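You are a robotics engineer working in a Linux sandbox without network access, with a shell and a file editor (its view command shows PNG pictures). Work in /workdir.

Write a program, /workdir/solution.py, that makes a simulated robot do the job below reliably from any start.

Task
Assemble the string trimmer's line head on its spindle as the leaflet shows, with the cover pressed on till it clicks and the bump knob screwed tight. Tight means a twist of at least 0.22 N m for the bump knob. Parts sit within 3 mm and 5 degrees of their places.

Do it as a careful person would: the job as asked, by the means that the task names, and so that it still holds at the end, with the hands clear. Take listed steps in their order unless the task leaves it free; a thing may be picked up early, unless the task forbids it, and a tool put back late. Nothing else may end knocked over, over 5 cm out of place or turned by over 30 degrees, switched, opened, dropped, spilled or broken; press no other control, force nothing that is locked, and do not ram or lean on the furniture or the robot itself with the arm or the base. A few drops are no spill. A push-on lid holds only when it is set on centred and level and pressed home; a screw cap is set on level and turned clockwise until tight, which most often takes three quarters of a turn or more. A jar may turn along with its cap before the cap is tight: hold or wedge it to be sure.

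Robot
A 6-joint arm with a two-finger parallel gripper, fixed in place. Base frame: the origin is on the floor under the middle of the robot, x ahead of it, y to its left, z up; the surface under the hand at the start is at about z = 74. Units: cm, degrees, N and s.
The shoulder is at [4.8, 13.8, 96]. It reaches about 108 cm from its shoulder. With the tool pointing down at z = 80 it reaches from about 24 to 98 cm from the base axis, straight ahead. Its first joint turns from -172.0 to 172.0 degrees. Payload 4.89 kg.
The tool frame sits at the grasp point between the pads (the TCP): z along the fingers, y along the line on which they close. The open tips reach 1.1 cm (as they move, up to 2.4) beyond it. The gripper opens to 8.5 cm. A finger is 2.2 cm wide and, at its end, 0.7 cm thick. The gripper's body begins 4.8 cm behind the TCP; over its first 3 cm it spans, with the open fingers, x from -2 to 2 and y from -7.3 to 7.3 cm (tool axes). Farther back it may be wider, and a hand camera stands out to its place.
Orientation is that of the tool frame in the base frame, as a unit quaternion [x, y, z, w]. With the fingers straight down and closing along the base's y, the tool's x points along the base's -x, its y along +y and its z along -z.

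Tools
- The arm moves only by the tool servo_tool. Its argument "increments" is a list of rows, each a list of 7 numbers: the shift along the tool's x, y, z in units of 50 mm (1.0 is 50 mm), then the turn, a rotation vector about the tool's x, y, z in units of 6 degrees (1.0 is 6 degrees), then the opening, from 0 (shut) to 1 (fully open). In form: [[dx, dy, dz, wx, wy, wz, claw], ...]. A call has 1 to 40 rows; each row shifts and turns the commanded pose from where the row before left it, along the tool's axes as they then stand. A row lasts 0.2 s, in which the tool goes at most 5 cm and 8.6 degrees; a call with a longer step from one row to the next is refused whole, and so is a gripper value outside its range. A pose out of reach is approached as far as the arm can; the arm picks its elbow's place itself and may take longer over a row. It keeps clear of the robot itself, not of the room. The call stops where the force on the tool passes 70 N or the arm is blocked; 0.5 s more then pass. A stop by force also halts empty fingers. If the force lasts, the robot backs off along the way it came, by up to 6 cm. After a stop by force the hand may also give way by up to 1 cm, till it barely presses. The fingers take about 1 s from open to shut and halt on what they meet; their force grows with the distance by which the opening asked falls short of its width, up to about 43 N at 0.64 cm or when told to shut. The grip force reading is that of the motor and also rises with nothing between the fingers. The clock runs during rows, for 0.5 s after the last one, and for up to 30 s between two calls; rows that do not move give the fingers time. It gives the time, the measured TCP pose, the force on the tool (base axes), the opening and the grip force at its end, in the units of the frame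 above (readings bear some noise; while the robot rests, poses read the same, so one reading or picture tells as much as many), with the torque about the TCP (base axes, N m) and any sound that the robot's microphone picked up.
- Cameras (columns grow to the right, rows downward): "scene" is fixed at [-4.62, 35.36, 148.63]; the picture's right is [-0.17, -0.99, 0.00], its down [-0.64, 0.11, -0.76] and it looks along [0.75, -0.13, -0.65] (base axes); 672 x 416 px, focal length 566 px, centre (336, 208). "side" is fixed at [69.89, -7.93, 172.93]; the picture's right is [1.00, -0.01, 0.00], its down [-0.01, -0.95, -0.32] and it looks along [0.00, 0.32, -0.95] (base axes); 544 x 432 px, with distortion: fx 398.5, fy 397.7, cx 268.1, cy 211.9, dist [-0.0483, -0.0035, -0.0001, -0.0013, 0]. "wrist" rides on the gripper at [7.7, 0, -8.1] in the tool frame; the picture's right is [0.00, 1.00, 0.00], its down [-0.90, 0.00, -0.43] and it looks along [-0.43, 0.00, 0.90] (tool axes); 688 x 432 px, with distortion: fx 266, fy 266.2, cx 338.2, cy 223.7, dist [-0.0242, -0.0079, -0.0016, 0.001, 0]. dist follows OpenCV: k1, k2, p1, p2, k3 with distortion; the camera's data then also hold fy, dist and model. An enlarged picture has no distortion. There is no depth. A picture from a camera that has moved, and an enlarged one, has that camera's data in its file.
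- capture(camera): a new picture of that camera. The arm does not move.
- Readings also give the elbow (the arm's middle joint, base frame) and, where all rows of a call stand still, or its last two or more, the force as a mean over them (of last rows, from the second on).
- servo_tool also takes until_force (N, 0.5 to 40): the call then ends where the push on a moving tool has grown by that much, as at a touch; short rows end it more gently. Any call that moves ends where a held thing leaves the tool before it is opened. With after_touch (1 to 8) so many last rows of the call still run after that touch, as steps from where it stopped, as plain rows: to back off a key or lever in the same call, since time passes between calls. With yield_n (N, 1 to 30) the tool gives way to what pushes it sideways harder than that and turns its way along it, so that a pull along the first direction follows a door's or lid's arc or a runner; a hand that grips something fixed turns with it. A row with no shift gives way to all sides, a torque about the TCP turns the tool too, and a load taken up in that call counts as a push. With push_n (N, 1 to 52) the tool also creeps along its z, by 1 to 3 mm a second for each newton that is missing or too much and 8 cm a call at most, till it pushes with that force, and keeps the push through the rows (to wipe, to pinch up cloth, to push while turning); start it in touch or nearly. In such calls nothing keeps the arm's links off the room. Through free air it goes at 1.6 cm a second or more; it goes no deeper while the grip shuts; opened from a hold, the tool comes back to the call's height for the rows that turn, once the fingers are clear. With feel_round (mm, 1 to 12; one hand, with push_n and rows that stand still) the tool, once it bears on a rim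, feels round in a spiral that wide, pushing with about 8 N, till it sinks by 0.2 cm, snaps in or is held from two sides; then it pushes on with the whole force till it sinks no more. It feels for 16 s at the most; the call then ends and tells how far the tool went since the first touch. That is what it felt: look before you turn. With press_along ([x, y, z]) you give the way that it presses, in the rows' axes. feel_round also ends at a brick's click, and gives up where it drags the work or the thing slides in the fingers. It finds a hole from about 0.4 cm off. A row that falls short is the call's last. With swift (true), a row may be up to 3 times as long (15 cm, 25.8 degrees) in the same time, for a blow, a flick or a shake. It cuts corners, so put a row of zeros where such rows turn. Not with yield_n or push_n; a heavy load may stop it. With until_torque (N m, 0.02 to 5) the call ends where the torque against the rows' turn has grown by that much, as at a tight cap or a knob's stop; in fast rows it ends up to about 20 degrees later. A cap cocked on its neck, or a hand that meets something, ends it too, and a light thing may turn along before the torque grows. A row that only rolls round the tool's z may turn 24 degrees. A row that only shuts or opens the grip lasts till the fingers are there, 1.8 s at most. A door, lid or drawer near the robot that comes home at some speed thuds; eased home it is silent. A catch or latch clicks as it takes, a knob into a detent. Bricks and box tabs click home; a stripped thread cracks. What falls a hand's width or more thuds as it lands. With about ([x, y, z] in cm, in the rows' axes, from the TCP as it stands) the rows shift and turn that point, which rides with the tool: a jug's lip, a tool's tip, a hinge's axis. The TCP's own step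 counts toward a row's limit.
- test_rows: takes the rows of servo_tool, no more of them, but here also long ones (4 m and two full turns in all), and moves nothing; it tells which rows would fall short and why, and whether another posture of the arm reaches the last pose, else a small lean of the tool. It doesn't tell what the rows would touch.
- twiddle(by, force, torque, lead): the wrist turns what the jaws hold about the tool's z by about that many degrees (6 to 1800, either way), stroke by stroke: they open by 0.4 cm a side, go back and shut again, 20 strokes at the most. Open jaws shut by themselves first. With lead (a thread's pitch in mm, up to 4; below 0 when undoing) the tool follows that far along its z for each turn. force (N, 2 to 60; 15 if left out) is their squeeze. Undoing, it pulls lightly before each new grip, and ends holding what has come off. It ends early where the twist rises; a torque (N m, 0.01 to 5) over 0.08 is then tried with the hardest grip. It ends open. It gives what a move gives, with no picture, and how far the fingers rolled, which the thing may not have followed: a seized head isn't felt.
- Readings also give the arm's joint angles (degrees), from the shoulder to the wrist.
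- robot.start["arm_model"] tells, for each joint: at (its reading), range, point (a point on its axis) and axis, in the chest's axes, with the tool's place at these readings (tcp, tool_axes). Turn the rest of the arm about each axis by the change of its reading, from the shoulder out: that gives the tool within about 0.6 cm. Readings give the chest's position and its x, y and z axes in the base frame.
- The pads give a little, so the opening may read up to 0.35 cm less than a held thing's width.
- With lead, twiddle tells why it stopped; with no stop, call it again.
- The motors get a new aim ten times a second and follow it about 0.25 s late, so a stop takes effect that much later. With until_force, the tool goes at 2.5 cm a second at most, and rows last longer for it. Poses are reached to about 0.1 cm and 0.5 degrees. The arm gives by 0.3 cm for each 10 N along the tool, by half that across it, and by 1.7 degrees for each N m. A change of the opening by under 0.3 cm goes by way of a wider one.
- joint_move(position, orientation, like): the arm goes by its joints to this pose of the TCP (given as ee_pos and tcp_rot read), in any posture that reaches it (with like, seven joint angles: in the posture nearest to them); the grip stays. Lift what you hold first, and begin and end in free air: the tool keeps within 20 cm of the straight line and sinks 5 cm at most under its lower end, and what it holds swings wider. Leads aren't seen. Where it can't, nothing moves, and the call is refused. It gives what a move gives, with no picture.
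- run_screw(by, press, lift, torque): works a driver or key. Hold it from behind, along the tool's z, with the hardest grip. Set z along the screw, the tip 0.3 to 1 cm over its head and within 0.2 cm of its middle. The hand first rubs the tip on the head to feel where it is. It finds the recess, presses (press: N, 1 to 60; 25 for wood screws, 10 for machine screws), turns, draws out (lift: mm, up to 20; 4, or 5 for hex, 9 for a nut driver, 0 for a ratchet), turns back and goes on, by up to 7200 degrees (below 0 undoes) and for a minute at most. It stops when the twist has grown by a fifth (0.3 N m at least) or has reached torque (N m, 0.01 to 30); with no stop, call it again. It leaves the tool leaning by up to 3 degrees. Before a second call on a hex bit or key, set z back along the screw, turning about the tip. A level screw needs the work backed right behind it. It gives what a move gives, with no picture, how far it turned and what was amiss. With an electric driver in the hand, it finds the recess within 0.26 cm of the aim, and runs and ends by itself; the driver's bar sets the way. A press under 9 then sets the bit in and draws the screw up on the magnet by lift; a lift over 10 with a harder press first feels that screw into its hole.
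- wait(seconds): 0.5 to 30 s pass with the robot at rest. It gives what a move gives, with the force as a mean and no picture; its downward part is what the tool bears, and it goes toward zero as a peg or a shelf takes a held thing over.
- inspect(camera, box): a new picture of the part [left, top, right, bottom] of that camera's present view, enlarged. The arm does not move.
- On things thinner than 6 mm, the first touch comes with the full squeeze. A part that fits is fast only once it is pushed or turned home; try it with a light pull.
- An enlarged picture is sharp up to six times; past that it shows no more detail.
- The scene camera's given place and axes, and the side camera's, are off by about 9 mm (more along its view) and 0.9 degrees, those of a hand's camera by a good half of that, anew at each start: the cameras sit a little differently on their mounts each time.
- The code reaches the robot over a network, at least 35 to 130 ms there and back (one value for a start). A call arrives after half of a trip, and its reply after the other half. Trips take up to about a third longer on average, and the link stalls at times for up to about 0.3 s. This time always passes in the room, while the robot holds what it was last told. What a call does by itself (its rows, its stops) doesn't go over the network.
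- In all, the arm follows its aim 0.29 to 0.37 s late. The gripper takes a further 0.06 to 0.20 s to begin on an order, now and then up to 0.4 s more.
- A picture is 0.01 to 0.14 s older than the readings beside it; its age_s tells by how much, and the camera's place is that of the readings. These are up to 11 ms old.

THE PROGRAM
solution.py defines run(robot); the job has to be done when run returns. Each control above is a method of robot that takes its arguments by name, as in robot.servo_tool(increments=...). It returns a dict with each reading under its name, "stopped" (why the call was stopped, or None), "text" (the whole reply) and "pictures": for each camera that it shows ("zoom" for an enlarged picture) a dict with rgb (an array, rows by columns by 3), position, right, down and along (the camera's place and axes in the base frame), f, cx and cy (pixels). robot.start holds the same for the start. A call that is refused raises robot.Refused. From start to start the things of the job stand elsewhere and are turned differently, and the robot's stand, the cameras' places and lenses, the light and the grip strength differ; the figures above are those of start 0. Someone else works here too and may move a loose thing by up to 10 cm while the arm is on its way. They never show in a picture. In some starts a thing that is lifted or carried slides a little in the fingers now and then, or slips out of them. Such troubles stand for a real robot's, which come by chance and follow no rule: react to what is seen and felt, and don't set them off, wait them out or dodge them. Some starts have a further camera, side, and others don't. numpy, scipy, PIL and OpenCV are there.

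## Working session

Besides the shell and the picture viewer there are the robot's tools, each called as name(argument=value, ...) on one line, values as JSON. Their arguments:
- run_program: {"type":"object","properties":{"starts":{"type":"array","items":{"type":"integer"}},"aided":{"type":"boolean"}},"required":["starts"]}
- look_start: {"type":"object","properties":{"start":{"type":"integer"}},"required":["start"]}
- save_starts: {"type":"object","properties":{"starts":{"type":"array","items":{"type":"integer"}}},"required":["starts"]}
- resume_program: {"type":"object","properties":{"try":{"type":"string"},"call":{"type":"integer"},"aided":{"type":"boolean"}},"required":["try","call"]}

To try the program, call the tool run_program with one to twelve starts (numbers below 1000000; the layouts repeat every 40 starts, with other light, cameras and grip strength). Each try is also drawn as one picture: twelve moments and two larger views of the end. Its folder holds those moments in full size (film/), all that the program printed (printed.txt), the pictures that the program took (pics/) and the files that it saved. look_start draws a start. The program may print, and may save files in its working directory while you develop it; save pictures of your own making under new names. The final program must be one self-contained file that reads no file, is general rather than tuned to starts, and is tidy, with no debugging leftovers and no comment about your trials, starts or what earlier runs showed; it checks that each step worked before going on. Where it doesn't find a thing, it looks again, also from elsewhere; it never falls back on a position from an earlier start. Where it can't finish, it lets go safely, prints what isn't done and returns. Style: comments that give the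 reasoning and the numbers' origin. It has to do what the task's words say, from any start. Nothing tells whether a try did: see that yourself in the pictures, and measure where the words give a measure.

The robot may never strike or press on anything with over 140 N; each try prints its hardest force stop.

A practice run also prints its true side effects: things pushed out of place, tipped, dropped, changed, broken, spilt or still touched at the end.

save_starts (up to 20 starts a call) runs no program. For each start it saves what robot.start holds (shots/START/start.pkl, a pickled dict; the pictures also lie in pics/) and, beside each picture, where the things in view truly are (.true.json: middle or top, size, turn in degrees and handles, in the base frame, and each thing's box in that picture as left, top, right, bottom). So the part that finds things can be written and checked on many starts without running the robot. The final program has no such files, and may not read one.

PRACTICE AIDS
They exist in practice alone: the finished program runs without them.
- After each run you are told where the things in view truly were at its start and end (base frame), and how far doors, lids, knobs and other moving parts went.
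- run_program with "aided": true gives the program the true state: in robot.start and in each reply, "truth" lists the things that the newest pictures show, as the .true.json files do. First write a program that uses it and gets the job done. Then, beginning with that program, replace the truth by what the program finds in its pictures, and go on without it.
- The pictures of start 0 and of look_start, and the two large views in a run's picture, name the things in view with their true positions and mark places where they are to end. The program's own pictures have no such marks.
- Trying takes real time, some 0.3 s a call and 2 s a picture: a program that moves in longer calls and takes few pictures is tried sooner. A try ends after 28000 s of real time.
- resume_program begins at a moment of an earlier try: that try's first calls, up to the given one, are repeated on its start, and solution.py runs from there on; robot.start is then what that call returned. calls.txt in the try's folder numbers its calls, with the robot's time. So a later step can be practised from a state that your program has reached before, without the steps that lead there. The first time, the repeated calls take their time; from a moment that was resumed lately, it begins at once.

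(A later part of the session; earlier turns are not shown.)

```bash
cd /workdir && cat src/30_view.py src/35_find.py
```

```text
# ---------------------------------------------------------------- pictures

FAINTEST_EDGE = 2.5     # colour levels a pixel; the grain of the smoothed pictures stays below
FEWEST_POINTS = 60      # of the 100 to 300 on an outline; a smaller piece fits almost anywhere


class View:
    """One picture with its camera.

    `mount` corrects the given camera: a shift, a rotation vector and a relative error of
    the focal length. `screens` are (shape, pose) pairs known to stand in the line of sight.
    """

    def __init__(self, picture, mount=np.zeros(7), screens=()):
        self.rgb = picture["rgb"]
        self.size = np.array(self.rgb.shape[1::-1])
        self.given = shift(*picture["position"])
        axes = np.array([picture["right"], picture["down"], picture["along"]]).T
        self.given[:3, :3] = Rotation.from_matrix(axes).as_matrix()
        self.given_focal = np.array([picture["f"], picture.get("fy", picture["f"])])
        self.centre = np.array([picture["cx"], picture["cy"]]) - 0.5
        self.bulge = picture.get("dist", [0.0])[0]
        self.screens = list(screens)
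        self.smooth = cv2.GaussianBlur(self.rgb.astype(np.float32), (0, 0), 0.8)
        self.edge_maps = functools.lru_cache(1)(self.edge_maps)
        self.remount(mount)

    def remount(self, mount):
        self.pose = self.given @ nudge(mount)
        self.focal = self.given_focal * (1 + mount[6])
        self.eye = self.pose[:3, 3]

    def project(self, points):
        local = (np.asarray(points) - self.eye) @ self.pose[:3, :3]
        flat = local[..., :2] / np.maximum(local[..., 2:], 0.1)
        if self.bulge:      # only whole pictures have it, and they serve rough searches only
            flat = flat * (1 + self.bulge * np.minimum((flat ** 2).sum(-1, keepdims=True), 2.5))
        return flat * self.focal + self.centre

    def pixels_per_cm(self, point):
        return self.focal[0] / max(1, (point - self.eye) @ self.pose[:3, 2])

    def shows(self, points, grown=0.03):
        """Which points fall inside the picture and behind no screen."""
        pixels = self.project(points)
        shown = ((pixels > 3) & (pixels < self.size - 4)).all(1)
        for shape, pose in self.screens:
            back = inverse(pose)
            shown &= ~shape.hides(apply(back, points), apply(back, self.eye), grown)
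        return shown

    def sample(self, image, pixels):
        return cv2.remap(image, pixels.astype(np.float32), None, cv2.INTER_LINEAR,
                         borderMode=cv2.BORDER_REPLICATE)

    def outline(self, shape, pose):
        """Visible edge points (shape's frame), their pixels and their normals in the picture."""
        edges = shape.outline(apply(inverse(pose), self.eye))
        edges = edges[self.shows(apply(pose, edges[:, :3]))]
        pixels = self.project(apply(pose, edges[:, :3]))
        along = unit(self.project(apply(pose, edges[:, :3] + 0.01 * edges[:, 3:])) - pixels)
        return edges[:, :3], pixels, along[:, ::-1] * (-1, 1)

    def trace(self, shape, pose, reach):
        """Seek each model edge within `reach` pixels across it.

        Gives the model points, the normals, the pixels found and the colour step there.
        """
        points, pixels, normals = self.outline(shape, pose)
        if not len(points):
            return points, normals, pixels, np.zeros(0)
        steps = np.arange(-np.ceil(reach) - 1, np.ceil(reach) + 1.1, 0.5)
        across = pixels[:, None] + steps[:, None] * normals[:, None]
        along = (normals[:, ::-1] * (1, -1))[:, None]
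        colour = np.mean([self.sample(self.smooth, across + k * along) for k in range(-2, 3)], 0)
        slope = np.linalg.norm(colour[:, 2:] - colour[:, :-2], axis=2)
        before, here, after = slope[:, :-2], slope[:, 1:-1], slope[:, 2:]
        steps = steps[2:-2]
        # The root keeps a faint edge in the right place ahead of a strong one beside it.
        merit = np.sqrt(here) * (here >= before) * (here > after) * np.exp(-(steps / reach) ** 2)
        best = np.arange(len(points)), merit.argmax(1)
        a, b, c = before[best], here[best], after[best]
        offset = steps[best[1]] + 0.5 * np.clip(0.5 * (a - c) / (a - 2 * b + c - 1e-6), -1, 1)
        return points, normals, pixels + offset[:, None] * normals, b * (merit[best] > 0)

    def edge_maps(self, scale, border):
        """For 12 directions of the normal: how surely such an edge lies within a pixel (0..1)."""
        small = cv2.resize(self.smooth, None, fx=scale, fy=scale, interpolation=cv2.INTER_AREA)
        gx, gy = (cv2.Scharr(small, cv2.CV_32F, *order) / 32 for order in ((1, 0), (0, 1)))
        xx, yy, xy = (gx * gx).sum(2), (gy * gy).sum(2), (gx * gy).sum(2)
        strength, angle = np.sqrt(xx + yy), 0.5 * np.arctan2(2 * xy, xx - yy)
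        # A soft shadow is as steep as its surroundings; a true edge stands out from them.
        around = cv2.GaussianBlur(strength, (0, 0), 2.5)
        sure = np.clip(strength / (0.8 * around + 1.5 + np.median(strength)) - 0.6, 0, 1)
        cross = cv2.getStructuringElement(cv2.MORPH_CROSS, (3, 3))
        return [np.pad(cv2.dilate(sure * np.cos(angle - k * np.pi / 12) ** 16, cross), border)
                for k in range(12)]

    def votes(self, shape, pose, shifts, scale, span):
        """For each shift of the pose, how many outline points lie on edges; and of how many."""
        points, pixels, normals = self.outline(shape, pose)
        if not len(points):
            return np.zeros(shifts.shape[:2]), 0
        maps = self.edge_maps(scale, span + 1)
        corners = np.rint((pixels + 0.5) * scale + 0.5).astype(int)
        kinds = np.rint(np.arctan2(normals[:, 1], normals[:, 0]) * 12 / np.pi).astype(int) % 12
        hits = sum(maps[k][v:v + 2 * span + 1, u:u + 2 * span + 1]
                   for (u, v), k in zip(corners, kinds))
        middle = apply(pose, points.mean(0))
        offsets = (self.project(middle + shifts) - self.project(middle)) * scale
        return self.sample(np.pad(hits, 1), offsets + span + 1), len(points)


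def match(views, shape, guesses, radius, grain, rise=0.0, allows=None):
    """Try each guessed pose up to `radius` aside and `rise` up or down, in steps of `grain`.

    `allows` may rule out shifts. Gives the best pose and the share of its outline on edges.
    """
    aside = np.linspace(-radius, radius, 2 * int(radius / grain) + 3)
    up = np.linspace(-rise, rise, int(rise / grain) + 1)
    shifts = np.stack(np.meshgrid(aside, aside, up), -1).reshape(len(aside), -1, 3)
    scales = [min(1.0, 1 / (grain * view.pixels_per_cm(guesses[0][:3, 3]))) for view in views]
    span = int((radius + rise / 2) / grain) + 1
    allowed = allows(shifts) if allows else 1
    best, best_score = guesses[0], 0.0
    for guess in guesses:
        hits, counts = zip(*(view.votes(shape, guess, shifts, scale, span)
                             for view, scale in zip(views, scales)))
        score = allowed * sum(hits) / max(sum(counts), FEWEST_POINTS * len(views))
        if score.max() > best_score:
            best, best_score = shift(*shifts.reshape(-1, 3)[score.argmax()]) @ guess, score.max()
    return best, best_score


def misses(view, pose, traced):
    """Pixels by which the model edges, at this pose, miss the traced ones."""
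    points, normals, pixels, strength = traced
    off = ((view.project(apply(pose, points)) - pixels) * normals).sum(1)
    return off[strength > FAINTEST_EDGE]


def robust(off):
    """Residuals whose squares give Cauchy's loss, so that stray edges hardly pull."""
    return np.sign(off) * np.sqrt(np.log1p(off ** 2))


def refine(views, shape, pose, leeway, reaches=(0.25, 0.12, 0.06), axes=None):
    """Fit the pose to the edges, which are sought within shrinking reaches (cm).

    `leeway` gives, for the three shifts (cm) and turns (degrees) along `axes` (a pose;
    the base's axes at the shape by default), how far it may plausibly be off; 0 fixes it.
    Gives the pose and the share of the outline that was found.
    """
    axes = shift(*pose[:3, 3]) if axes is None else axes
    leeway = np.r_[leeway[:3], np.radians(leeway[3:])]
    free = np.eye(6)[leeway > 0] * leeway
    local = inverse(axes) @ pose
    change = np.zeros(len(free))

    def moved(by):
        return axes @ nudge(by @ free) @ local

    for reach in reaches:
        spans = [max(2.0, reach * view.pixels_per_cm(pose[:3, 3])) for view in views]
        traced = [view.trace(shape, moved(change), span) for view, span in zip(views, spans)]

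        def residuals(by):
            at = moved(by)
            off = np.concatenate([3 * misses(view, at, edges) / span
                                  for view, edges, span in zip(views, traced, spans)])
            return np.r_[robust(off), by]

        change = least_squares(residuals, change, method="lm", max_nfev=200).x
    hits = sum((abs(misses(view, moved(change), edges)) < 0.6 * span).sum()
               for view, edges, span in zip(views, traced, spans))
    return moved(change), hits / max(20, sum(len(edges[0]) for edges in traced))


def best_fit(views, shape, guesses, leeway, **options):
    """Refine each guess; gives the best pose and the share of the outline found for it."""
    return max((refine(views, shape, guess, leeway, **options) for guess in guesses),
               key=lambda fit: fit[1])

def peaks(image, spacing, least):
    """Indices of the local maxima above `least`, highest first."""
    found = np.argwhere((image == ndimage.maximum_filter(image, spacing)) & (image > least))
    return found[np.argsort(-image[tuple(found.T)])]


def plate_guesses(view):
    """Poses at which a whole picture, laid flat on the bench, shows a plate-sized green patch."""
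    cell, corner = 0.5, np.array([-60.0, -115.0])       # the map spans the arm's reach
    grid = np.stack(np.mgrid[0:360, 0:460], -1) * cell + corner
    points = np.dstack([grid, np.full(grid.shape[:2], BENCH_Z + PLATE_Z)])
    pixels = view.project(points)
    red, green, blue = view.sample(view.smooth, pixels).transpose(2, 0, 1) + 4
    # Bench and walls are reddish, the robot's caps bluish, and the housing's green lacks blue.
    patch = (green > 1.12 * red) & (green > 1.03 * blue) & (blue > 0.5 * green)
    patch = (patch & ((pixels > 0) & (pixels < view.size - 1)).all(2)).astype(np.float32)
    offsets = np.stack(np.mgrid[-34:35, -34:35], -1) * cell
    half = np.array([(PLATE_BACK - PLATE_FRONT) / 2, PLATE_SIDE])
    yaws = np.arange(0, 180, 6)
    scores = []
    for yaw in yaws:
        outside = (abs(offsets @ turn("z", yaw)[:2, :2]) - half).max(2)
        border, surround = (outside < 0) & (outside > -3), (outside > 0.5) & (outside < 3.5)
        scores.append(cv2.filter2D(patch, -1, border / border.sum() - surround / surround.sum()))
    for i, j in peaks(np.max(scores, 0), 31, 0.2):
        middle = upright(*grid[i, j], BENCH_Z, yaws[np.argmax([s[i, j] for s in scores])])
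        if middle[:2, 0] @ grid[i, j] < 0:      # the spindle's end faces the robot
            middle = middle @ turn("z", 180)
        yield middle @ shift(-(PLATE_BACK + PLATE_FRONT) / 2)


def leaflet_pose(views, fixture):
    """The pose of the leaflet behind the fixture, or None."""
    guesses = [fixture @ upright(x, y, 0, yaw) @ turn("y", LEAFLET_LEAN)
               for x in range(17, 33, 5) for y in range(-15, 16, 5) for yaw in range(-21, 22, 3)]
    for view in views:
        pose, _ = match([view], LEAFLET, guesses, 3.0, 0.4)
        pose, found = refine(views, LEAFLET, pose, (2, 2, 0, 0, 0, 5), (1.5, 0.8, 0.5))
        if found > 0.7:
            return pose
    return None


def bench_colour(view, fixture):
    points = apply(fixture, np.mgrid[-15:15, -40:40, 0:1].reshape(3, -1).T)
    return np.median(view.sample(view.smooth, view.project(points[view.shows(points)])[None])[0], 0)


def tints(view):
    """Red, green and blue relative to the bench's, which cancels the camera's colour cast."""
    return ((view.smooth + 4) / (view.bench_colour + 4)).transpose(2, 0, 1)


def painted(view):
    """Patches too dark or too colourful for steel, which ranges from the bench's hue to white."""
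    red, green, blue = tints(view)
    odd = (green < 0.35) | (abs(np.log(green / red) - 0.03) > 0.3) | (blue < 0.6 * red)
    return ndimage.binary_opening(odd)


def marks(view, part):
    """Pixels that look like the part. Steel mirrors the bench, so only sharp edges tell it."""
    red, green, blue = tints(view)
    if part is HOUSING:
        return (green > 1.2 * red) & (green > 0.8 * blue)
    if part is SPOOL:
        return (red > 1.5 * green) | ((blue > 1.15 * red) & (blue > 1.1) & (red > 0.7))
    if part is COVER:
        return (green < 0.55) & (blue > 1.15 * green)
    if part is KNOB:
        return (blue < 0.55 * green) & (red > green)
    grey = view.smooth.mean(2)
    sharp = abs(grey - cv2.GaussianBlur(grey, (0, 0), 2.0))
    sharp = (sharp > 1.5 + 4 * np.median(sharp)) & ~ndimage.binary_dilation(painted(view), None, 5)
    return ndimage.binary_closing(sharp, iterations=5)


def sightings(view, part, fixture):
    """Places on the bench with a patch of the part's look and size, likeliest first."""
    cell = 0.25
    grid = np.stack(np.mgrid[-22:36:cell, -52:52:cell, 0:1], -1)[:, :, 0]    # this job's bench
    points = apply(fixture, grid + part.middle)
    shown = view.shows(points.reshape(-1, 3), grown=0.4).reshape(grid.shape[:2])
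    flat = view.sample(marks(view, part).astype(np.float32), view.project(points)) * shown
    radii = np.hypot(*np.mgrid[-36:37, -36:37]) * cell
    inside, around = radii < part.radius, abs(radii - part.radius - 1.2) < 0.5
    merit = cv2.filter2D(flat, -1, inside / inside.sum() - around / around.sum())
    merit = cv2.GaussianBlur(merit, (0, 0), 1.5)
    guesses = [fixture @ shift(*grid[i, j])
               for i, j in peaks(merit, int(3 * part.radius / cell), 0.2)]
    return [guess for guess in guesses if apart(guess, view.pose) < 34]     # not too slanting


def right_colour(view, part, pose):
    """Tells the part from things of a like outline, such as a brass piece from an eyelet."""
    inside, pixels = np.zeros(view.rgb.shape[:2], np.uint8), view.outline(part, pose)[1]
    if len(pixels) < 3:
        return False
    cv2.fillConvexPoly(inside, cv2.convexHull(pixels.astype(np.int32)), 1)
    if part in (EYELET, EYELET_TOP):
        return painted(view)[inside > 0].mean() < 0.35
    return part is not KNOB or marks(view, part)[inside > 0].mean() > 0.25


def roundness(views, part, pose):
    """How evenly the edges found on the outline face all ways: 0 for a line, 1 for a circle."""
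    spread = np.zeros(2)
    for view in views:
        _, normals, _, strength = view.trace(part, pose, 3)
        normals = normals[strength > FAINTEST_EDGE]
        spread += np.linalg.eigvalsh(normals.T @ normals)
    return spread[0] / max(spread[1], 1)


def true_way_up(views, part, pose):
    """Decides between poses of a like outline.

    Only the knob's foot has a hole. An eyelet's faces are alike, so the lower one counts as +x.
    """
    if part is EYELET and pose[2, 0] > 0:
        return pose @ turn("z", 180)
    if part is KNOB:
        flipped = pose @ shift(z=1.48) @ turn("y", 180)     # its fluted band stays where it is
        if match(views, KNOB_HOLE, [flipped], 0.5, 0.06, rise=0.2)[1] > 0.7 and tilt_of(pose) < 60:
            return flipped
    return pose


def rough_fit(views, part, middle):
    """The best pose, at any slant, within 3.2 cm of a point and near its height; and its score.

    It is sought in the first view alone, where any straight edge passes for a part seen
    edge-on. The other views tell the two apart.
    """
    view = views[0]
    alike = (marks(view, part) if part is KNOB else ~painted(view)) | (not part.stubby)
    across = int(1.6 * part.radius * view.pixels_per_cm(middle))
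    alike = cv2.blur(alike.astype(np.float32), (across, across))

    def allows(shifts):
        """Not under other things, nor where a small part's colour is lacking."""
        points = middle + shifts
        shown = view.shows(points.reshape(-1, 3) + UP).reshape(points.shape[:2])
        return shown & (view.sample(alike, view.project(points)) > 0.12)

    unscreened = copy.copy(view)        # what is hidden changes too much over so wide a search
    unscreened.screens = []
    guesses = part.attitudes(middle, 10)
    pose, score = match([unscreened], part, guesses, 3.2, part.grain, allows=allows)
    return match(views, part, [pose], 0.3, part.grain, rise=1.3) if score else (pose, 0)
```

```bash
cd /workdir && cat src/40_arm.py src/45_eyes.py src/50_bench.py
```

```text
# --------------------------------------------------------------------- arm

class Arm:
    """Moves the tool to poses, by way of servo_tool's relative rows."""

    def __init__(self, robot):
        self.robot = robot
        self.heard = ""
        self.bias = np.zeros(3)
        self.note(robot.start)
        self.aim = self.pose
        self.opening = min(FULL_OPEN, self.width)
        # Link lengths from the arm's own description, measured in the plane of the arm.
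        model = robot.start["arm_model"]
        base, _, _, elbow, wrist, _, _ = np.array(model["point"])
        normal, outward = np.array(model["axis"][1]), -np.array(model["axis"][5])
        to_tool = np.array(model["tcp"]) - wrist
        self.shoulder = base + robot.start["chest position"]
        self.stretch = sum(np.linalg.norm(np.cross(link, normal))
                           for link in (elbow - base, wrist - elbow))
        self.wrist_link = to_tool @ outward
        self.tool_link = (np.array(model["tcp"]) - model["point"][5]) @ model["axis"][6]
        self.side_step = (np.array(model["point"][5]) - base) @ normal

    def note(self, reply):
        self.reply = reply
        self.pose = shift(*reply["ee_pos"] - self.bias)
        self.pose[:3, :3] = Rotation.from_quat(reply["tcp_rot"]).as_matrix()
        self.width = reply["gripper_width"]
        self.heard += str(reply.get("heard", ""))

    def rebias(self, bias):
        """From now on take this much off the position readings."""
        change, self.bias = shift(*self.bias - bias), bias
        self.pose, self.aim = change @ self.pose, change @ self.aim

    def bearing(self, point):
        """The first joint's angle with the wrist over this point."""
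        x, y = np.asarray(point[:2]) - self.shoulder[:2]
        return np.degrees(np.arctan2(y, x) - np.arcsin(min(1, self.side_step / np.hypot(x, y))))

    def posture(self, pose):
        """For a tool pose: the first joint's angle, the last one's and the wrist's three joints."""
        centre = apply(pose, (0, 0, -self.tool_link))
        first = self.bearing(centre)
        normal = turn("z", first)[:3, 1]
        inward = unit(np.cross(normal, pose[:3, 2]))
        roll = np.degrees(np.arctan2(-inward @ pose[:3, 1], inward @ pose[:3, 0]))
        links = [centre, self.wrist_link * inward, -self.side_step * normal]
        return first, roll, np.cumsum(links, 0)

    def reaches(self, pose):
        """With a margin: the last joint ends at 175 degrees, and a straight elbow is slow."""
        _, roll, wrist = self.posture(pose)
        return abs(roll) < 168 and 22 < np.linalg.norm(wrist[2] - self.shoulder) < self.stretch - 1

    def drawn_in(self, pose):
        """The pose, moved towards the shoulder if it lies beyond the arm's stretch."""
        span = self.posture(pose)[2][2] - self.shoulder
        excess = np.hypot(*span[:2]) - np.sqrt((self.stretch - 0.7) ** 2 - span[2] ** 2)
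        return shift(*-max(excess, 0) * unit(span[:2])) @ pose

    def body(self, pose, opening):
        """Points on the hand and on the wrist's joints, which are taken as 13 cm balls."""
        ball = 6.5 * unit(np.mgrid[-1:1:4j, -1:1:4j, -1:1:4j].reshape(3, -1).T)
        return np.vstack([apply(pose, hand_points(round(opening, 1))),
                          *(joint + ball for joint in self.posture(pose)[2])])

    def path(self, targets, step):
        """Poses from the aim through the targets, `step` cm and 7 degrees apart at most."""
        poses = [self.aim]
        for target in targets:
            # The wrist cannot roll past its end, so the heading may have to go the long way.
            start, unswung = poses[-1], target.copy()
            (first0, roll0, _), (first1, roll1, _) = self.posture(start), self.posture(target)
            swing = (first1 - roll1) - (first0 - roll0)
            unswung[:3, :3] = (turn("z", -swing) @ target)[:3, :3]
            angle = abs(swing) + np.degrees(np.linalg.norm(rotvec(inverse(start) @ unswung)))
            length = np.linalg.norm(target[:3, 3] - start[:3, 3])
            count = int(max(length / step, angle / 7)) + 1
            for share in np.arange(1, count + 1) / count:
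                pose = blend(start, unswung, share)
                pose[:3, :3] = (turn("z", share * swing) @ pose)[:3, :3]
                poses.append(pose)
        return poses

    def rows(self, targets, step):
        poses = self.path(targets, step)
        changes = [inverse(a) @ b for a, b in zip(poses, poses[1:])]
        return [[*change[:3, 3] / 5, *np.degrees(rotvec(change)) / 6] for change in changes]

    def send(self, rows, **options):
        """Run rows at the present opening; tells why they were cut short, or None."""
        rows = [[*map(float, row), float(self.opening / FULL_OPEN)] for row in rows]
        for first in range(0, len(rows), 40):
            self.note(self.robot.servo_tool(increments=rows[first:first + 40], **options))
            if "left the tool" in str(self.reply["stopped"]):
                self.aim = self.pose
                raise Slipped()
            if self.reply["stopped"] or "out of reach" in self.reply["text"]:
                return self.reply["stopped"] or "out of reach"
        return None

    def move(self, *targets, step=3.5, **options):
        """Go through the targets; tells why the move was cut short, or None."""
        rest = [] if options else [np.zeros(6)]     # the arm follows a third of a second late
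        cut = self.send(self.rows(targets, step) + rest, **options)
        # Rows count from the commanded pose, which is not reported. The tool scatters by
        # 0.1 cm round it, so half of what is missed is put down to the aim; a stop resets it.
        self.aim = blend(targets[-1], self.pose, 1.0 if cut else 0.5)
        return cut

    def settle(self, target, within=0.05, tries=6):
        """Repeat a short move till the reading agrees, since single moves scatter."""
        for _ in range(tries):
            if apart(self.pose, target) < within and abs(self.pose[2, 3] - target[2, 3]) < 0.1:
                break
            self.move(target, step=1.0)

    def lower(self, target, force=5, step=0.4):
        """A slow move that ends at a touch; tells whether it was cut short."""
        return bool(self.move(target, step=step, until_force=force))

    def press(self, force, rows=(np.zeros(6),) * 6, **options):
        self.send(rows, push_n=force, **options)
        self.aim = self.pose

    def grip(self, opening):
        self.opening = min(opening, FULL_OPEN)
        self.send([np.zeros(6)])


CAMERA = shift(7.7, 0, -8.06) @ turn("y", -25.46) @ turn("z", 90)    # as given, in the tool frame


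def viewpoint(point, heading, distance, lean=0.0):
    """The tool pose that shows the point 17 degrees off the fingers' line, clear of them."""
    pose = shift(*point) @ fingers_down(heading, lean)
    return pose @ shift(*-CAMERA[:3, 3] - distance * turn("y", -17)[:3, 2])


class Eyes:
    """Takes pictures with the hand camera."""

    def __init__(self, robot, arm):
        self.robot, self.arm = robot, arm
        self.finder = View(robot.start["pictures"]["wrist"])
        self.mount = np.zeros(7)
        self.offsets = []
        self.bench_colour = None

    def look(self, point=None, radius=None, screens=()):
        """An undistorted picture: of everything, or enlarged to `radius` cm round a point."""
        size = self.finder.size
        middle, half = size / 2, size / 2
        if point is not None:
            self.finder.given = self.arm.pose @ CAMERA
            self.finder.remount(self.mount)
            pixels = self.finder.project(point + radius * np.vstack([np.eye(3), -np.eye(3)])
                                         @ self.finder.pose[:3, :3].T)
            half = half * np.clip((np.ptp(pixels, axis=0) / size).max(), 1 / 6, 1)
            middle = np.clip((pixels.min(0) + pixels.max(0)) / 2, half, size - half)
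        box = [int(round(edge)) for edge in (*middle - half, *middle + half)]
        picture = self.robot.inspect(camera="wrist", box=box)["pictures"]["zoom"]
        view = View(picture, self.mount, screens)
        view.tool, view.bench_colour = view.given @ inverse(CAMERA), self.bench_colour
        view.screens.append((hand_shape(self.arm.width), view.tool))
        # The arm's readings and the camera's place disagree by a steady millimetre.
        self.offsets.append(self.arm.reply["ee_pos"] - view.tool[:3, 3])
        self.arm.rebias(np.mean(self.offsets[-8:], axis=0))
        return view

    def calibrate(self, views, poses):
        """Fit the mount and one pose of the fixture to views that each show it at `poses`.

        Gives that pose and the share of the fixture's outline that lies on edges.
        """
        # How far off they may be: the mount's shift, turn and focal length; the fixture.
        leeway = np.r_[0.5, 0.5, 0.5, 0.01, 0.01, 0.01, 0.002, 2, 2, 1, 5]
        first = np.r_[poses[0][:3, 3], yaw_of(poses[0])]

        def adopt(change):
            self.mount = (change * leeway)[:7]
            for view in views:
                view.remount(self.mount)
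            return upright(*first + (change * leeway)[7:])

        def residuals(change):
            pose = adopt(change)
            off = np.concatenate([misses(view, pose, edges) for view, edges in zip(views, traced)])
            return np.r_[robust(off), change]

        change = np.zeros(len(leeway))
        for reach in (4, 4, 2.5):
            traced = [view.trace(FIXTURE, pose, reach) for view, pose in zip(views, poses)]
            fit = least_squares(residuals, change, method="lm", max_nfev=600)
            change = fit.x
            poses = [adopt(change)] * len(views)
        return poses[0], (abs(fit.fun) < 1).sum() / sum(len(edges[0]) for edges in traced)


# ------------------------------------------------------------------- bench

LEAST_MATCH = 0.45      # a part has over half its outline on edges, other things seldom over 0.4


class Bench:
    """Knows where things are, and moves the hand among them."""

    def __init__(self, robot):
        self.robot = robot
        self.arm = Arm(robot)
        self.eyes = Eyes(robot, self.arm)
        self.fixture = None
        self.furniture, self.mounted, self.loose = [], [], []       # (shape, pose) pairs
        self.mistaken = []      # (part, pose) pairs that a closer look did not bear out
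        self.doubts = {}        # for each part, (pose, score) pairs that need a closer look

    def things(self):
        return self.furniture + self.mounted + self.loose

    def height(self, pose):
        return pose[2, 3] - self.fixture[2, 3]

    def clearance(self, points):
        """The least distance of the points from any known thing."""
        return min(shape.distance(apply(inverse(pose), points)).min()
                   for shape, pose in self.things())

    def sunk(self, part, pose):
        """Whether the part would be deeper in something than the M8 spindle is in the knob."""
        core = apply(pose, part.core)
        return min(self.clearance(core), core[:, 2].min() - self.fixture[2, 3]) < -0.45

    def headroom(self, points):
        """The least lift that keeps the points about 2 cm off known things, and over loose ones."""
        floor = self.fixture[2, 3] + HOUSING.height + 1 - points[:, 2].min()
        lift, room = floor + 26, 1.0        # come down from over the leaflet's top
        while room > 0.3 and lift > floor:
            room = self.clearance(points + lift * UP) - 1.8
            lift -= max(room, 0)
        return max(lift, floor)

    def travel(self, target, load=np.zeros((0, 3))):
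        """Up, across and down, no higher than needed. `load` is points of a held part."""
        route = [self.arm.drawn_in(pose) for pose in self.arm.path([target], 2.0)]
        opening = max(self.arm.width, self.arm.opening)
        lifts = [self.headroom(np.vstack([self.arm.body(pose, opening), apply(pose, load)]))
                 for pose in route]
        direct = np.array([pose[2, 3] for pose in route])
        # Each height also serves its neighbours, since the arm cuts corners.
        heights = ndimage.maximum_filter(direct + lifts, 3)
        heights = np.maximum(heights, direct.min() if len(load) else direct)
        heights = np.minimum(np.maximum.accumulate(heights),
                             np.maximum.accumulate(heights[::-1])[::-1])
        cut = self.arm.move(*map(self.arm.drawn_in, map(raised, route, heights - direct)), target)
        if cut:
            raise Setback(f"a move was cut short ({cut})")

    def go_look(self, point, distance, swing=0, lean=0):
        """Bring the camera to `distance` from the point, leaning more if reach or room demand.

        Where no lean will do, the camera stays where it is.
        """
        for lean in range(lean, 60, 5):
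            pose = viewpoint(point, yaw_of(self.fixture) + swing, distance, lean)
            if self.arm.reaches(pose) and self.clearance(self.arm.body(pose, FULL_OPEN)) > 1.5:
                return self.travel(pose)

    def outlooks(self):
        """Whole pictures: those of the start, then new ones as the hand swings round, high up."""
        yield from self.robot.start["pictures"].values()
        first = self.arm.bearing(self.arm.pose[:3, 3])
        for swing in (0, -35, 35, 70, -70):
            pose = upright(*self.arm.shoulder[:2], BENCH_Z + 36, first + swing)
            self.arm.move(pose @ shift(50, self.arm.side_step) @ fingers_down(0, 15))
            for camera in self.robot.start["pictures"]:
                yield self.robot.capture(camera=camera)["pictures"][camera]

    def find_fixture(self):
        for picture in self.outlooks():
            view = View(picture)
            for guess in plate_guesses(view):
                pose, score = match([view], FIXTURE, fan(guess, 12, 3), 4, 0.2)
                pose, found = refine([view], FIXTURE, pose, (2, 2, 0, 0, 0, 10), (0.6, 0.3))
                if score > 0.42 and found > 0.62 and self.calibrate(pose):
                    return
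        raise Setback("the fixture was not found")

    def calibrate(self, guess):
        """Look at the fixture from all round; tells whether it was really there.

        Turning the hand shows the camera's sideways error and leaning it the error in depth.
        """
        self.fixture, self.furniture = guess, [(FIXTURE, guess)]
        views, poses = [], []
        for distance, swing, lean in ((36, 0, 0), (21, -80, -10), (21, -30, 25),
                                      (21, 30, 25), (21, 80, -10), (19, 0, 0)):
            self.go_look(apply(self.fixture, (0, 0, DISC_Z)), distance, swing, lean)
            pair = [self.eyes.look(apply(self.fixture, (3, 0, 2)), 14),
                    self.eyes.look(apply(self.fixture, (0, 0, 7)), 4.5)]
            pose, score = match(pair[:1], FIXTURE, fan(self.fixture, 6, 2), 6, 0.15)
            pose, found = refine(pair, FIXTURE, pose, (1, 1, 1, 1, 1, 3), (0.4, 0.2, 0.1))
            if score < 0.3 or found < 0.55:
                return False
            if not views:
                self.fixture = upright(*pose[:3, 3], yaw_of(pose))
            views += pair
            poses += [pose, pose]
        self.fixture, found = self.eyes.calibrate(views, poses)
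        self.furniture = [(FIXTURE, self.fixture)]
        return found > 0.6

    def find_leaflet(self):
        """The leaflet stands behind the fixture, where the hand has to keep clear of it."""
        views = []
        for side in (-26, 0, 26, 13, -13):
            self.go_look(apply(self.fixture, (5, side, 0)), 42, 0, -10)
            views.append(self.eyes.look(screens=self.furniture))
            pose = leaflet_pose(views, self.fixture) if len(views) > 2 else None
            if pose is not None:
                return self.furniture.append((LEAFLET, pose))

    def locate(self, view, part, guesses, radius):
        """The best pose near the guesses, at their height and slant, and how well it fits."""
        pose, score = match([view], part, guesses, radius, 0.06)
        pose, found = refine([view], part, pose, (0.5, 0.5, 0, 0, 0, 10 * (len(guesses) > 1)))
        return pose, score * (found > 0.3)

    def identify(self, part, place):
        """The pose of the part if an enlarged picture shows it standing there, else None."""
        view = self.eyes.look(apply(place, part.middle), part.radius + 2, self.things())
        pose, score = self.locate(view, part, fan(place, 87 * part.keyed, 6), 1.5)
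        if part.stubby:
            guesses = [guess @ part.lying for guess in fan(place, 177, 6)]
            lying, its_score = self.locate(view, part, guesses, 1.5)
            if its_score > score:
                pose, score = lying, its_score - 0.2    # so plain an outline half fits any corner
        pose = true_way_up([view], part, pose)
        unclaimed = self.clearance(apply(pose, [part.middle])) > 0
        if score > 0 and unclaimed and right_colour(view, part, pose):
            if score > LEAST_MATCH and tilt_of(pose) < 1:
                return pose
            self.doubts[part].append((pose, score))
        return None

    def survey(self, wanted):
        """Look over the bench, from one side after another, till the wanted parts are found."""
        self.loose, missing = [], sorted(wanted, key=lambda part: -part.radius)
        self.doubts = {part: [] for part in wanted}
        for side, swing in ((26, 0), (0, 0), (-26, 0), (-13, 50), (13, -50), (38, 0), (-36, 0)):
            self.arm.opening = FULL_OPEN
            self.go_look(apply(self.fixture, (5, side, 0)), 42, swing, -10)
            tried = list(self.mistaken)
            for depth in (None, -7, 17):        # everything, then front and back enlarged
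                if depth is None:
                    view = self.eyes.look(screens=self.things())
                    view.bench_colour = self.eyes.bench_colour = bench_colour(view, self.fixture)
                else:
                    view = self.eyes.look(apply(self.fixture, (depth, side, 0)), 14, self.things())
                for part in dict.fromkeys(missing):
                    guesses = [guess for guess in sightings(view, part, self.fixture)
                               if not any(p is part and apart(guess, at) < 1.5 for p, at in tried)]
                    for guess in guesses[:4]:
                        tried.append((part, guess))
                        pose = self.identify(part, guess) if part in missing else None
                        if pose is not None:
                            missing.remove(part)
                            self.loose.append((part, pose))
                            view.screens.append((part, pose))
                if not missing:
                    return

    def look_round(self, point, distance, radius, count):
        """Pictures of a point: from straight above, then 25 degrees aslant from other sides."""
        views = []
        for swing, lean in ((0, -17), (-45, 8), (45, 8), (45, -42), (-45, -42))[:count]:
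            self.go_look(point, distance, swing, lean)
            views.append(self.eyes.look(point, radius, self.things()))
        return views

    def examine(self, part, guess):
        """The part's pose at whatever height and slant, from five sides; None if it isn't there."""
        views = self.look_round(apply(guess, part.middle), 27, part.radius + 2, 5)
        pose = guess
        for step, radius, rise in ((15, 1, 3), (10, 0.4, 0.4)):
            guesses = part.attitudes(apply(pose, part.middle), step)
            pose, _ = match(views, part, guesses, radius, part.grain, rise)
        pose = true_way_up(views, part, pose)
        pose, _ = refine(views, part, pose, (0.5, 0.5, 0.5, 8, 8, 0), (0.5, 0.25, 0.12), pose)
        if part.keyed:
            guesses = [pose @ turn("z", angle) for angle in range(-90, 90, 6)]
            pose = true_way_up(views, part, match(views, part, guesses, 0.1, 0.06)[0])
        pose, _ = refine(views, part, pose, (0.3, 0.3, 0.3, 5, 5, 5 * part.keyed), axes=pose)
        if self.sunk(part, pose):       # as a fit to the leaflet's drawings is
            return None
        # Even edge-on a real ring has a roundness of 0.2, unlike a fit to the plate's edge.
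        _, score = match(views, part, [pose], 0.03, 0.06)
        score *= min(1, roundness(views, part, pose) / 0.2)
        # At a free slant outlines fit more things, most of all the eyelet's small one.
        return pose if score > LEAST_MATCH + (0.11 if part is EYELET else 0.04) else None

    def places(self, part):
        """Where such a part is still wanted on the head."""
        if part is not EYELET:
            return [self.fixture @ upright(0, 0, part.seat, 90)]    # the holes over the pins
        housing, latest = self.mounted[0][1], self.mounted[-1][1]
        slots = [housing @ shift(side * SLOT_RADIUS, 0, part.seat - DISC_Z) for side in SIDES]
        return [slot for slot in slots if apart(slot, latest) > 1]

    def candidates(self, part, near):
        """Batches of (pose, score): its own place, the survey's doubts, two rings round `near`."""
        yield [(raised(place, 1), 1) for place in self.places(part) if apart(place, near) < 8]
        yield [doubt for doubt in self.doubts[part] if apart(doubt[0], near) < 20]
        offsets = [(x, y) for x in range(-12, 13, 6) for y in range(-12, 13, 6)]
        for ring in range(2):
            finds = []
            for offset in (offset for offset in offsets if np.hypot(*offset) // 9 == ring):
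                patch = shift(*near[:2, 3] + offset, self.fixture[2, 3])
                middles = apply(patch, np.outer((1.5, 4, 6.5, 9), UP))
                views = self.look_round(middles[1], 30, part.radius + 3.5, 3)
                finds += [rough_fit(views, part, middle) for middle in middles]
            yield finds
        yield [doubt for doubt in self.doubts[part] if apart(doubt[0], near) >= 20]

    def hunt(self, part, near):
        """Seek a part that may have toppled, or fallen on or against something."""
        for finds in self.candidates(part, near):
            tried = []
            for guess, _ in sorted(finds, key=lambda find: -find[1]):
                middle = apply(guess, part.middle)
                if len(tried) < 8 and all(np.linalg.norm(middle - at) > 1 for at in tried):
                    tried.append(middle)
                    pose = self.examine(part, guess)
                    if pose is not None:    # it goes first, as it may be in its twin's way
                        return self.loose.insert(0, (part, pose))
```

```bash
cd /workdir && cat src/60_hand.py src/70_job.py
```

```text
# -------------------------------------------------------------------- hand

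class Hand(Bench):
    """Takes parts up, watches how they sit in the fingers and puts them down."""

    def __init__(self, robot):
        super().__init__(robot)
        self.part = self.hold = None
        self.held = None        # the held part's pose in the tool frame

    def room_for(self, part, tool, hold):
        """The least gap that the hand keeps on its way in to a hold; 0 if it cannot get there."""
        way = [tool, backed(tool, 2)] + [raised(backed(tool, 5), up) for up in range(0, 12, 2)]
        room = np.inf if all(map(self.arm.reaches, way[:4])) else 0
        for at, opening in itertools.product(way, (hold.opening, hold.width)):
            points = self.arm.body(at, opening)
            room = room and min(room, self.clearance(points))
            if room < 0.1 or points[:, 2].min() < self.fixture[2, 3]:
                return 0
        # The part has to come out by the same way.
        return 0 if any(self.sunk(part, at @ inverse(hold.tool)) for at in way[1:3]) else room

    def plan_hold(self, part, pose):
        """The best hold, or None: wide open, upright, with no regrip and over 1 cm of room."""
        best, best_merit = None, -np.inf
        for hold in part.holds(pose):
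            tool = pose @ hold.tool
            lean, swing = 180 - tilt_of(tool), wrap(yaw_of(tool) + 180 - yaw_of(self.fixture))
            merit = 0.6 * (hold.opening - hold.width) - 1.5 * hold.regrips
            merit -= lean / 30 + abs(swing) / 300
            room = self.room_for(part, tool, hold) if merit > best_merit and lean < 60 else 0
            merit -= max(0, 1.2 - room) + 4 * max(0, 0.4 - room)
            if room and merit > best_merit:
                best, best_merit = hold, merit
        return best

    def confirm(self, part, pose, within):
        """The part's pose from a new picture; someone may have moved it meanwhile."""
        view = self.eyes.look(apply(pose, part.middle), part.radius + within + 0.8, self.things())
        if len(view.outline(part, pose)[0]) < FEWEST_POINTS:
            return pose     # the head is in the way, so the grip's width has to tell
        guesses = fan(pose, 12 * (part.keyed or tilt_of(pose) > 30), 6)
        seen, score = self.locate(view, part, guesses, within + 0.3)
        if score < LEAST_MATCH or apart(seen, pose) > within:
            self.mistaken.append((part, pose))
            raise Setback(f"the {part.name} is not where it was seen")
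        return seen

    def pick(self, part, pose):
        arm = self.arm
        hold = self.plan_hold(part, pose)
        if hold is None:
            self.mistaken.append((part, pose))
            raise Setback(f"the hand cannot get at the {part.name}")
        arm.opening = hold.opening
        self.travel(backed(pose @ hold.tool, part.height - part.tips + 4.5))
        pose = self.confirm(part, pose, 1.2)
        grasp = pose @ hold.tool
        for gap, within in ((part.height - part.tips + 0.6, 0.15), (0, 0.08)):
            if arm.lower(backed(grasp, gap)):
                raise Setback(f"the fingers met something beside the {part.name}")
            arm.settle(backed(grasp, gap), within)
            self.confirm(part, pose, 0.4)
        self.part, self.hold = part, hold
        if hold.regrips == 3:
            arm.grip(hold.width)
            self.release()
            return self.loose.insert(0, (part, pose))
        arm.grip(0)
        if abs(arm.width - hold.width) > 0.4:
            self.release()
            raise Setback(f"the fingers missed the {part.name}")
        # The pads have centred the part between them, and squared up an eyelet.
        view = self.eyes.look(apply(pose, part.middle), part.radius + 1, self.things())
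        held = inverse(view.tool) @ pose @ shift(*part.middle)
        held[1, 3] = 0
        if part is EYELET:
            held[:3, :3] = hold.tool[:3, :3].T
        pose, _ = refine([view], part, view.tool @ held @ shift(*-part.middle),
                         (0.2, 0, 0, 0, 0, 2 * (part is HOUSING)),
                         axes=upright(*pose[:3, 3], yaw_of(view.tool)))
        self.held = inverse(view.tool) @ pose
        if hold.regrips == 1 and tilt_of(self.held) < 90:   # of two like ends, the held one is up
            self.held = self.held @ part.tipped("x", 180)
        if hold.regrips == 2 and not part.keyed:            # it will lie with the hand uppermost
            self.held = self.held @ turn("z", np.degrees(np.arctan2(*self.held[2, 1::-1])))
        # On the head it may be jammed, so a light pull comes first.
        on_head = self.height(pose) > DISC_Z - 1 and not self.on_thread()
        if on_head and arm.lower(backed(arm.aim, 2), 8, step=0.2):
            self.release()
            raise Setback(f"the {part.name} is stuck on the head")

    def holding(self):
        return self.part is not None and self.arm.width > self.hold.width / 2

    def on_thread(self):
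        """Whether the held part is the knob, sitting on the spindle's end."""
        pose = self.arm.pose @ self.held
        return self.part is KNOB and apart(pose, self.fixture) < 0.3 and tilt_of(pose) < 15

    def watch_hold(self):
        """See how the part sits in the fingers now; gives its pose.

        A part mostly slides straight down. One picture shows other shifts less exactly, so
        these count only where they explain it clearly better.
        """
        part = self.part
        if not self.holding():
            raise Slipped()
        view = self.eyes.look(apply(self.arm.pose @ self.held, part.middle), part.radius + 1.2,
                              self.things())
        pads = view.tool @ shift(z=tip_reach(self.hold.width) - 0.5)
        spin = 2 * (part is HOUSING)
        guesses = [raised(view.tool @ self.held, -slid) for slid in (0, 0.4, 0.8)]
        pose, found = best_fit([view], part, guesses, (0, 0, 0.4, 0, 0, spin))
        askew, better = refine([view], part, pose, (0.4, 0, 0.4, 0, 10, 4 * spin),
                               (0.5, 0.25, 0.12, 0.06), pads)
        if better > max(found + 0.15, 0.75):
            pose, found = askew, better
        if found > 0.5:
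            self.held = inverse(view.tool) @ pose
        return view.tool @ self.held

    def release(self):
        self.arm.grip(min(self.hold.width + 1.2, self.hold.opening))
        self.part = None
        self.arm.move(backed(self.arm.aim, 5), step=1.5)

    def tool_for(self, pose):
        """The tool's pose that puts the held part at this pose."""
        return pose @ inverse(self.held)

    def carry(self, pose):
        self.travel(self.tool_for(pose), apply(self.held, self.part.hull))
        self.watch_hold()

    def facing(self, pose, step):
        """The held part's pose, swung by whole steps to keep the camera on the robot's side."""
        angle = wrap(yaw_of(self.fixture) + 180 - yaw_of(self.tool_for(pose)))
        return swung(pose, step * round(angle / step))

    def free_spots(self):
        """Poses on the bench, nearest first; those that allow a better hold come before others."""
        part = self.part
        rest = part.lying if self.hold.regrips == 2 else np.eye(4)
        places = [self.fixture @ shift(x, y) for x in range(-10, 12, 3) for y in range(-33, 34, 3)]
        places.sort(key=lambda place: apart(place, self.arm.pose))
        for choosy, place in itertools.product((True, False), places):
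            for angle in (0, 60, -60, 90, -90):
                spot = swung(self.facing(place @ rest, 1), angle)
                tool = self.tool_for(spot)
                if (self.arm.reaches(tool) and self.clearance(apply(spot, part.hull)) > 5.5
                        and self.clearance(self.arm.body(tool, self.hold.opening)) > 2):
                    again = self.plan_hold(part, spot)
                    if not choosy or again and again.regrips < max(1, self.hold.regrips):
                        yield spot
                        break

    def set_down(self):
        """Put the held part on the bench; it is let go only where the bench is felt."""
        arm, part = self.arm, self.part
        felt = []       # (spot, how much too high the hand stopped there)
        for spot in self.free_spots():
            if any(apart(spot, at) < 2 * part.radius + 4 for at, _ in felt):
                continue
            arm.move(backed(arm.aim, 5), step=2)        # out by the way that the hand came in
            self.carry(raised(spot, 5))
            touched = (arm.lower(self.tool_for(raised(spot, 0.5)), 3)
                       or arm.lower(self.tool_for(raised(spot, -1.5)), 3, step=0.1))
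            off = (arm.pose @ self.held - spot)[:3, 3]
            if touched and off[2] < 0.6:
                self.release()
                return self.loose.insert(0, (part, shift(*off[:2]) @ spot))
            # As high at two spots: that is the bench, and the part has turned in the fingers.
            if touched and any(abs(off[2] - high) < 0.3 for _, high in felt):
                return self.release()       # it will have to be sought
            felt.append((spot, off[2]))
        raise Setback(f"there is no room on the bench for the {part.name}")


# --------------------------------------------------------------------- job

MOST_TRIES = 6      # for one part


class Job(Hand):
    def __init__(self, robot):
        super().__init__(robot)
        self.todo = [HOUSING, EYELET, EYELET, SPRING, SPOOL, COVER, KNOB]
        self.last_place = None      # where the part in work was last known to be

    def lacks(self, part):
        return [kind for kind, _ in self.loose].count(part) < self.todo.count(part)

    def find(self, part):
        """The pose of a loose part, which from now on no longer counts as an obstacle."""
        if self.lacks(part):
            self.survey(self.todo)
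        if self.lacks(part):
            self.hunt(part, self.last_place)
        if part not in dict(self.loose):
            self.mistaken = []
            raise Setback(f"the {part.name} was not found")
        _, pose = self.loose.pop([kind for kind, _ in self.loose].index(part))
        self.last_place = pose
        taken_as_flat = tilt_of(pose) < 0.1 and self.height(pose) < 0.1
        propped = taken_as_flat and self.clearance(apply(raised(pose, 0.3), part.hull)) < 0
        just_turned = self.hold and self.hold.regrips == 3
        seen = self.examine(part, pose) if propped or just_turned else None
        return pose if seen is None else seen

    def fetch(self, part):
        """Take the part up properly, if need be by way of a better place on the bench."""
        for _ in range(6):
            self.pick(part, self.find(part))
            if not self.hold.regrips:
                return
            if self.part:
                self.set_down()
                self.last_place = self.arm.pose
        raise Setback(f"the {part.name} cannot be held properly")

    def goal(self, part):
        """Where the held part belongs; for an eyelet, the nearest empty slot."""
        place = min(self.places(part), key=lambda place: apart(place, self.arm.pose))
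        return self.facing(place, 180 if part.keyed else 1)

    def insert(self, part, goal):
        """Lower the part as far as it goes while held; where it catches, feel round for the way.

        An eyelet slides the last stretch by itself, as the fingers would meet the rim. The
        cover may come to rest on its catches, and the knob does on the thread's start.
        """
        short = {EYELET: 1.3, COVER: 0.2, KNOB: 0.88}.get(part, 0.17)
        high = part.entry - part.seat
        self.arm.lower(self.tool_for(raised(goal, high + 0.35)))
        for attempt in range(10):
            if attempt % 2:
                self.arm.press(8, feel_round=3)
            else:       # line it up out of contact, as it may have shifted in the fingers
                self.arm.settle(self.tool_for(raised(goal, high + 0.35)))
                self.arm.lower(self.tool_for(raised(goal, short - 0.4)), step=0.2)
            high = self.height(self.watch_hold()) - part.seat
            if high < short:
                return
        raise Setback(f"the {part.name} would not go in")

    def latch(self):
        """Press the cover home. It clicks at about 5 N, so it often has by now."""
        for force in (20, 35):
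            self.arm.press(force)
            if "snap" in self.arm.heard:
                return
        raise Setback("the cover did not click on")

    def screw(self, goal):
        """Turn the knob down its M8 x 1.25 thread, about six turns, to well over 0.22 N m."""
        arm = self.arm
        arm.press(8, [[0, 0, 0, 0, 0, 1.4]] * 14, until_torque=0.3)     # 1/3 turn starts the thread
        for _ in range(8):
            arm.note(self.robot.twiddle(by=600, force=30, torque=0.35, lead=1.25))
            arm.aim, arm.opening, self.part = arm.pose, arm.width, None
            if arm.width < KNOB.width:      # the fingers end wider than what they held
                raise Slipped()
            if "rose to the torque" in str(arm.reply["stopped"]):
                return
            grip = apply(goal, (0, 0, 0.6 + tip_reach(KNOB.width)))
            arm.settle(shift(*grip) @ fingers_down(yaw_of(arm.pose) + 180), 0.1)
        raise Setback("the knob did not get tight")

    def check_seat(self, part, goal):
        """The part's pose if pictures from two or more sides show it at its goal, else None."""
        self.arm.opening = FULL_OPEN
        shape, screens = (EYELET_TOP, []) if part is EYELET else (part, self.things())
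        views = []
        for swing, lean in ((-45, 10), (45, 10), (0, 20), (0, -17)):
            self.go_look(apply(self.fixture, (0, 0, 7.5)), 20, swing, lean)
            views.append(self.eyes.look(apply(goal, part.middle), part.radius + 1, screens))
            if len(views) > 1:
                rough, _ = match(views, shape, [raised(goal, 0.5)], 0.3, 0.05, rise=0.7)
                pose, found = best_fit(views, shape, [goal, rough],
                                       (0.1, 0.1, 0.3, 0, 0, 3 * part.keyed))
                # An empty slot has half of an eyelet's edges, but not its colour.
                there = found > 0.58 and all(right_colour(view, shape, pose) for view in views)
                if there and max(apart(pose, goal), abs(pose - goal)[2, 3]) < 0.3:
                    return raised(pose, goal[2, 3] - pose[2, 3])
        return None

    def mount(self, part, goal):
        if not self.on_thread():
            top = part.entry if part is EYELET else SPINDLE_Z
            self.carry(raised(goal, top - part.seat + 1.5))
            self.insert(part, goal)
        if part is COVER:
            self.latch()
        if part is KNOB:
            self.screw(goal)
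        self.release()

    def fit(self, part):
        self.fetch(part)
        goal, self.arm.heard = self.goal(part), ""
        try:
            self.mount(part, goal)
        except Slipped:
            # From right over its place it may have dropped in, which the check will show.
            needs_hand = part is KNOB or part is COVER and "snap" not in self.arm.heard
            if needs_hand or apart(self.arm.pose, goal) > 4:
                raise
            self.recover()
        self.last_place = goal
        pose = self.check_seat(part, goal)
        if pose is None:
            raise Setback(f"the {part.name} is not seen in its place")
        self.mounted.append((part, pose))

    def recover(self):
        """Free the hand after a setback."""
        if self.holding():
            return self.set_down()
        if self.part:
            self.part, self.last_place = None, self.arm.pose
        if self.height(self.arm.pose) < 16:
            self.arm.move(backed(self.arm.pose, 4), step=1.5)

    def assemble(self):
        self.find_fixture()
        self.find_leaflet()
        self.last_place, setbacks = self.fixture, 0
        while self.todo:
            try:
                if setbacks:
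                    self.recover()
                self.fit(self.todo[0])
                self.todo.pop(0)
                setbacks = 0
            except Exception as why:        # also a refused call, or a fit with nothing to go on
                setbacks += 1
                if setbacks == MOST_TRIES:
                    raise
                print(f"Trying again: {why}")

    def withdraw(self):
        """Put down what is still held and take the hand well clear."""
        for _ in range(3 * (self.fixture is not None)):
            with contextlib.suppress(Setback, self.robot.Refused):
                self.recover()
                return self.go_look(self.fixture[:3, 3], 42)


def run(robot):
    job = Job(robot)
    try:
        job.assemble()
        print("The line head is assembled, with the cover latched and the knob tight.")
    except Exception as why:        # whatever went wrong, the hand still has to be freed
        print(f"Gave up: {why}. Not done: {', '.join(part.name for part in job.todo)}.")
    job.withdraw()
```

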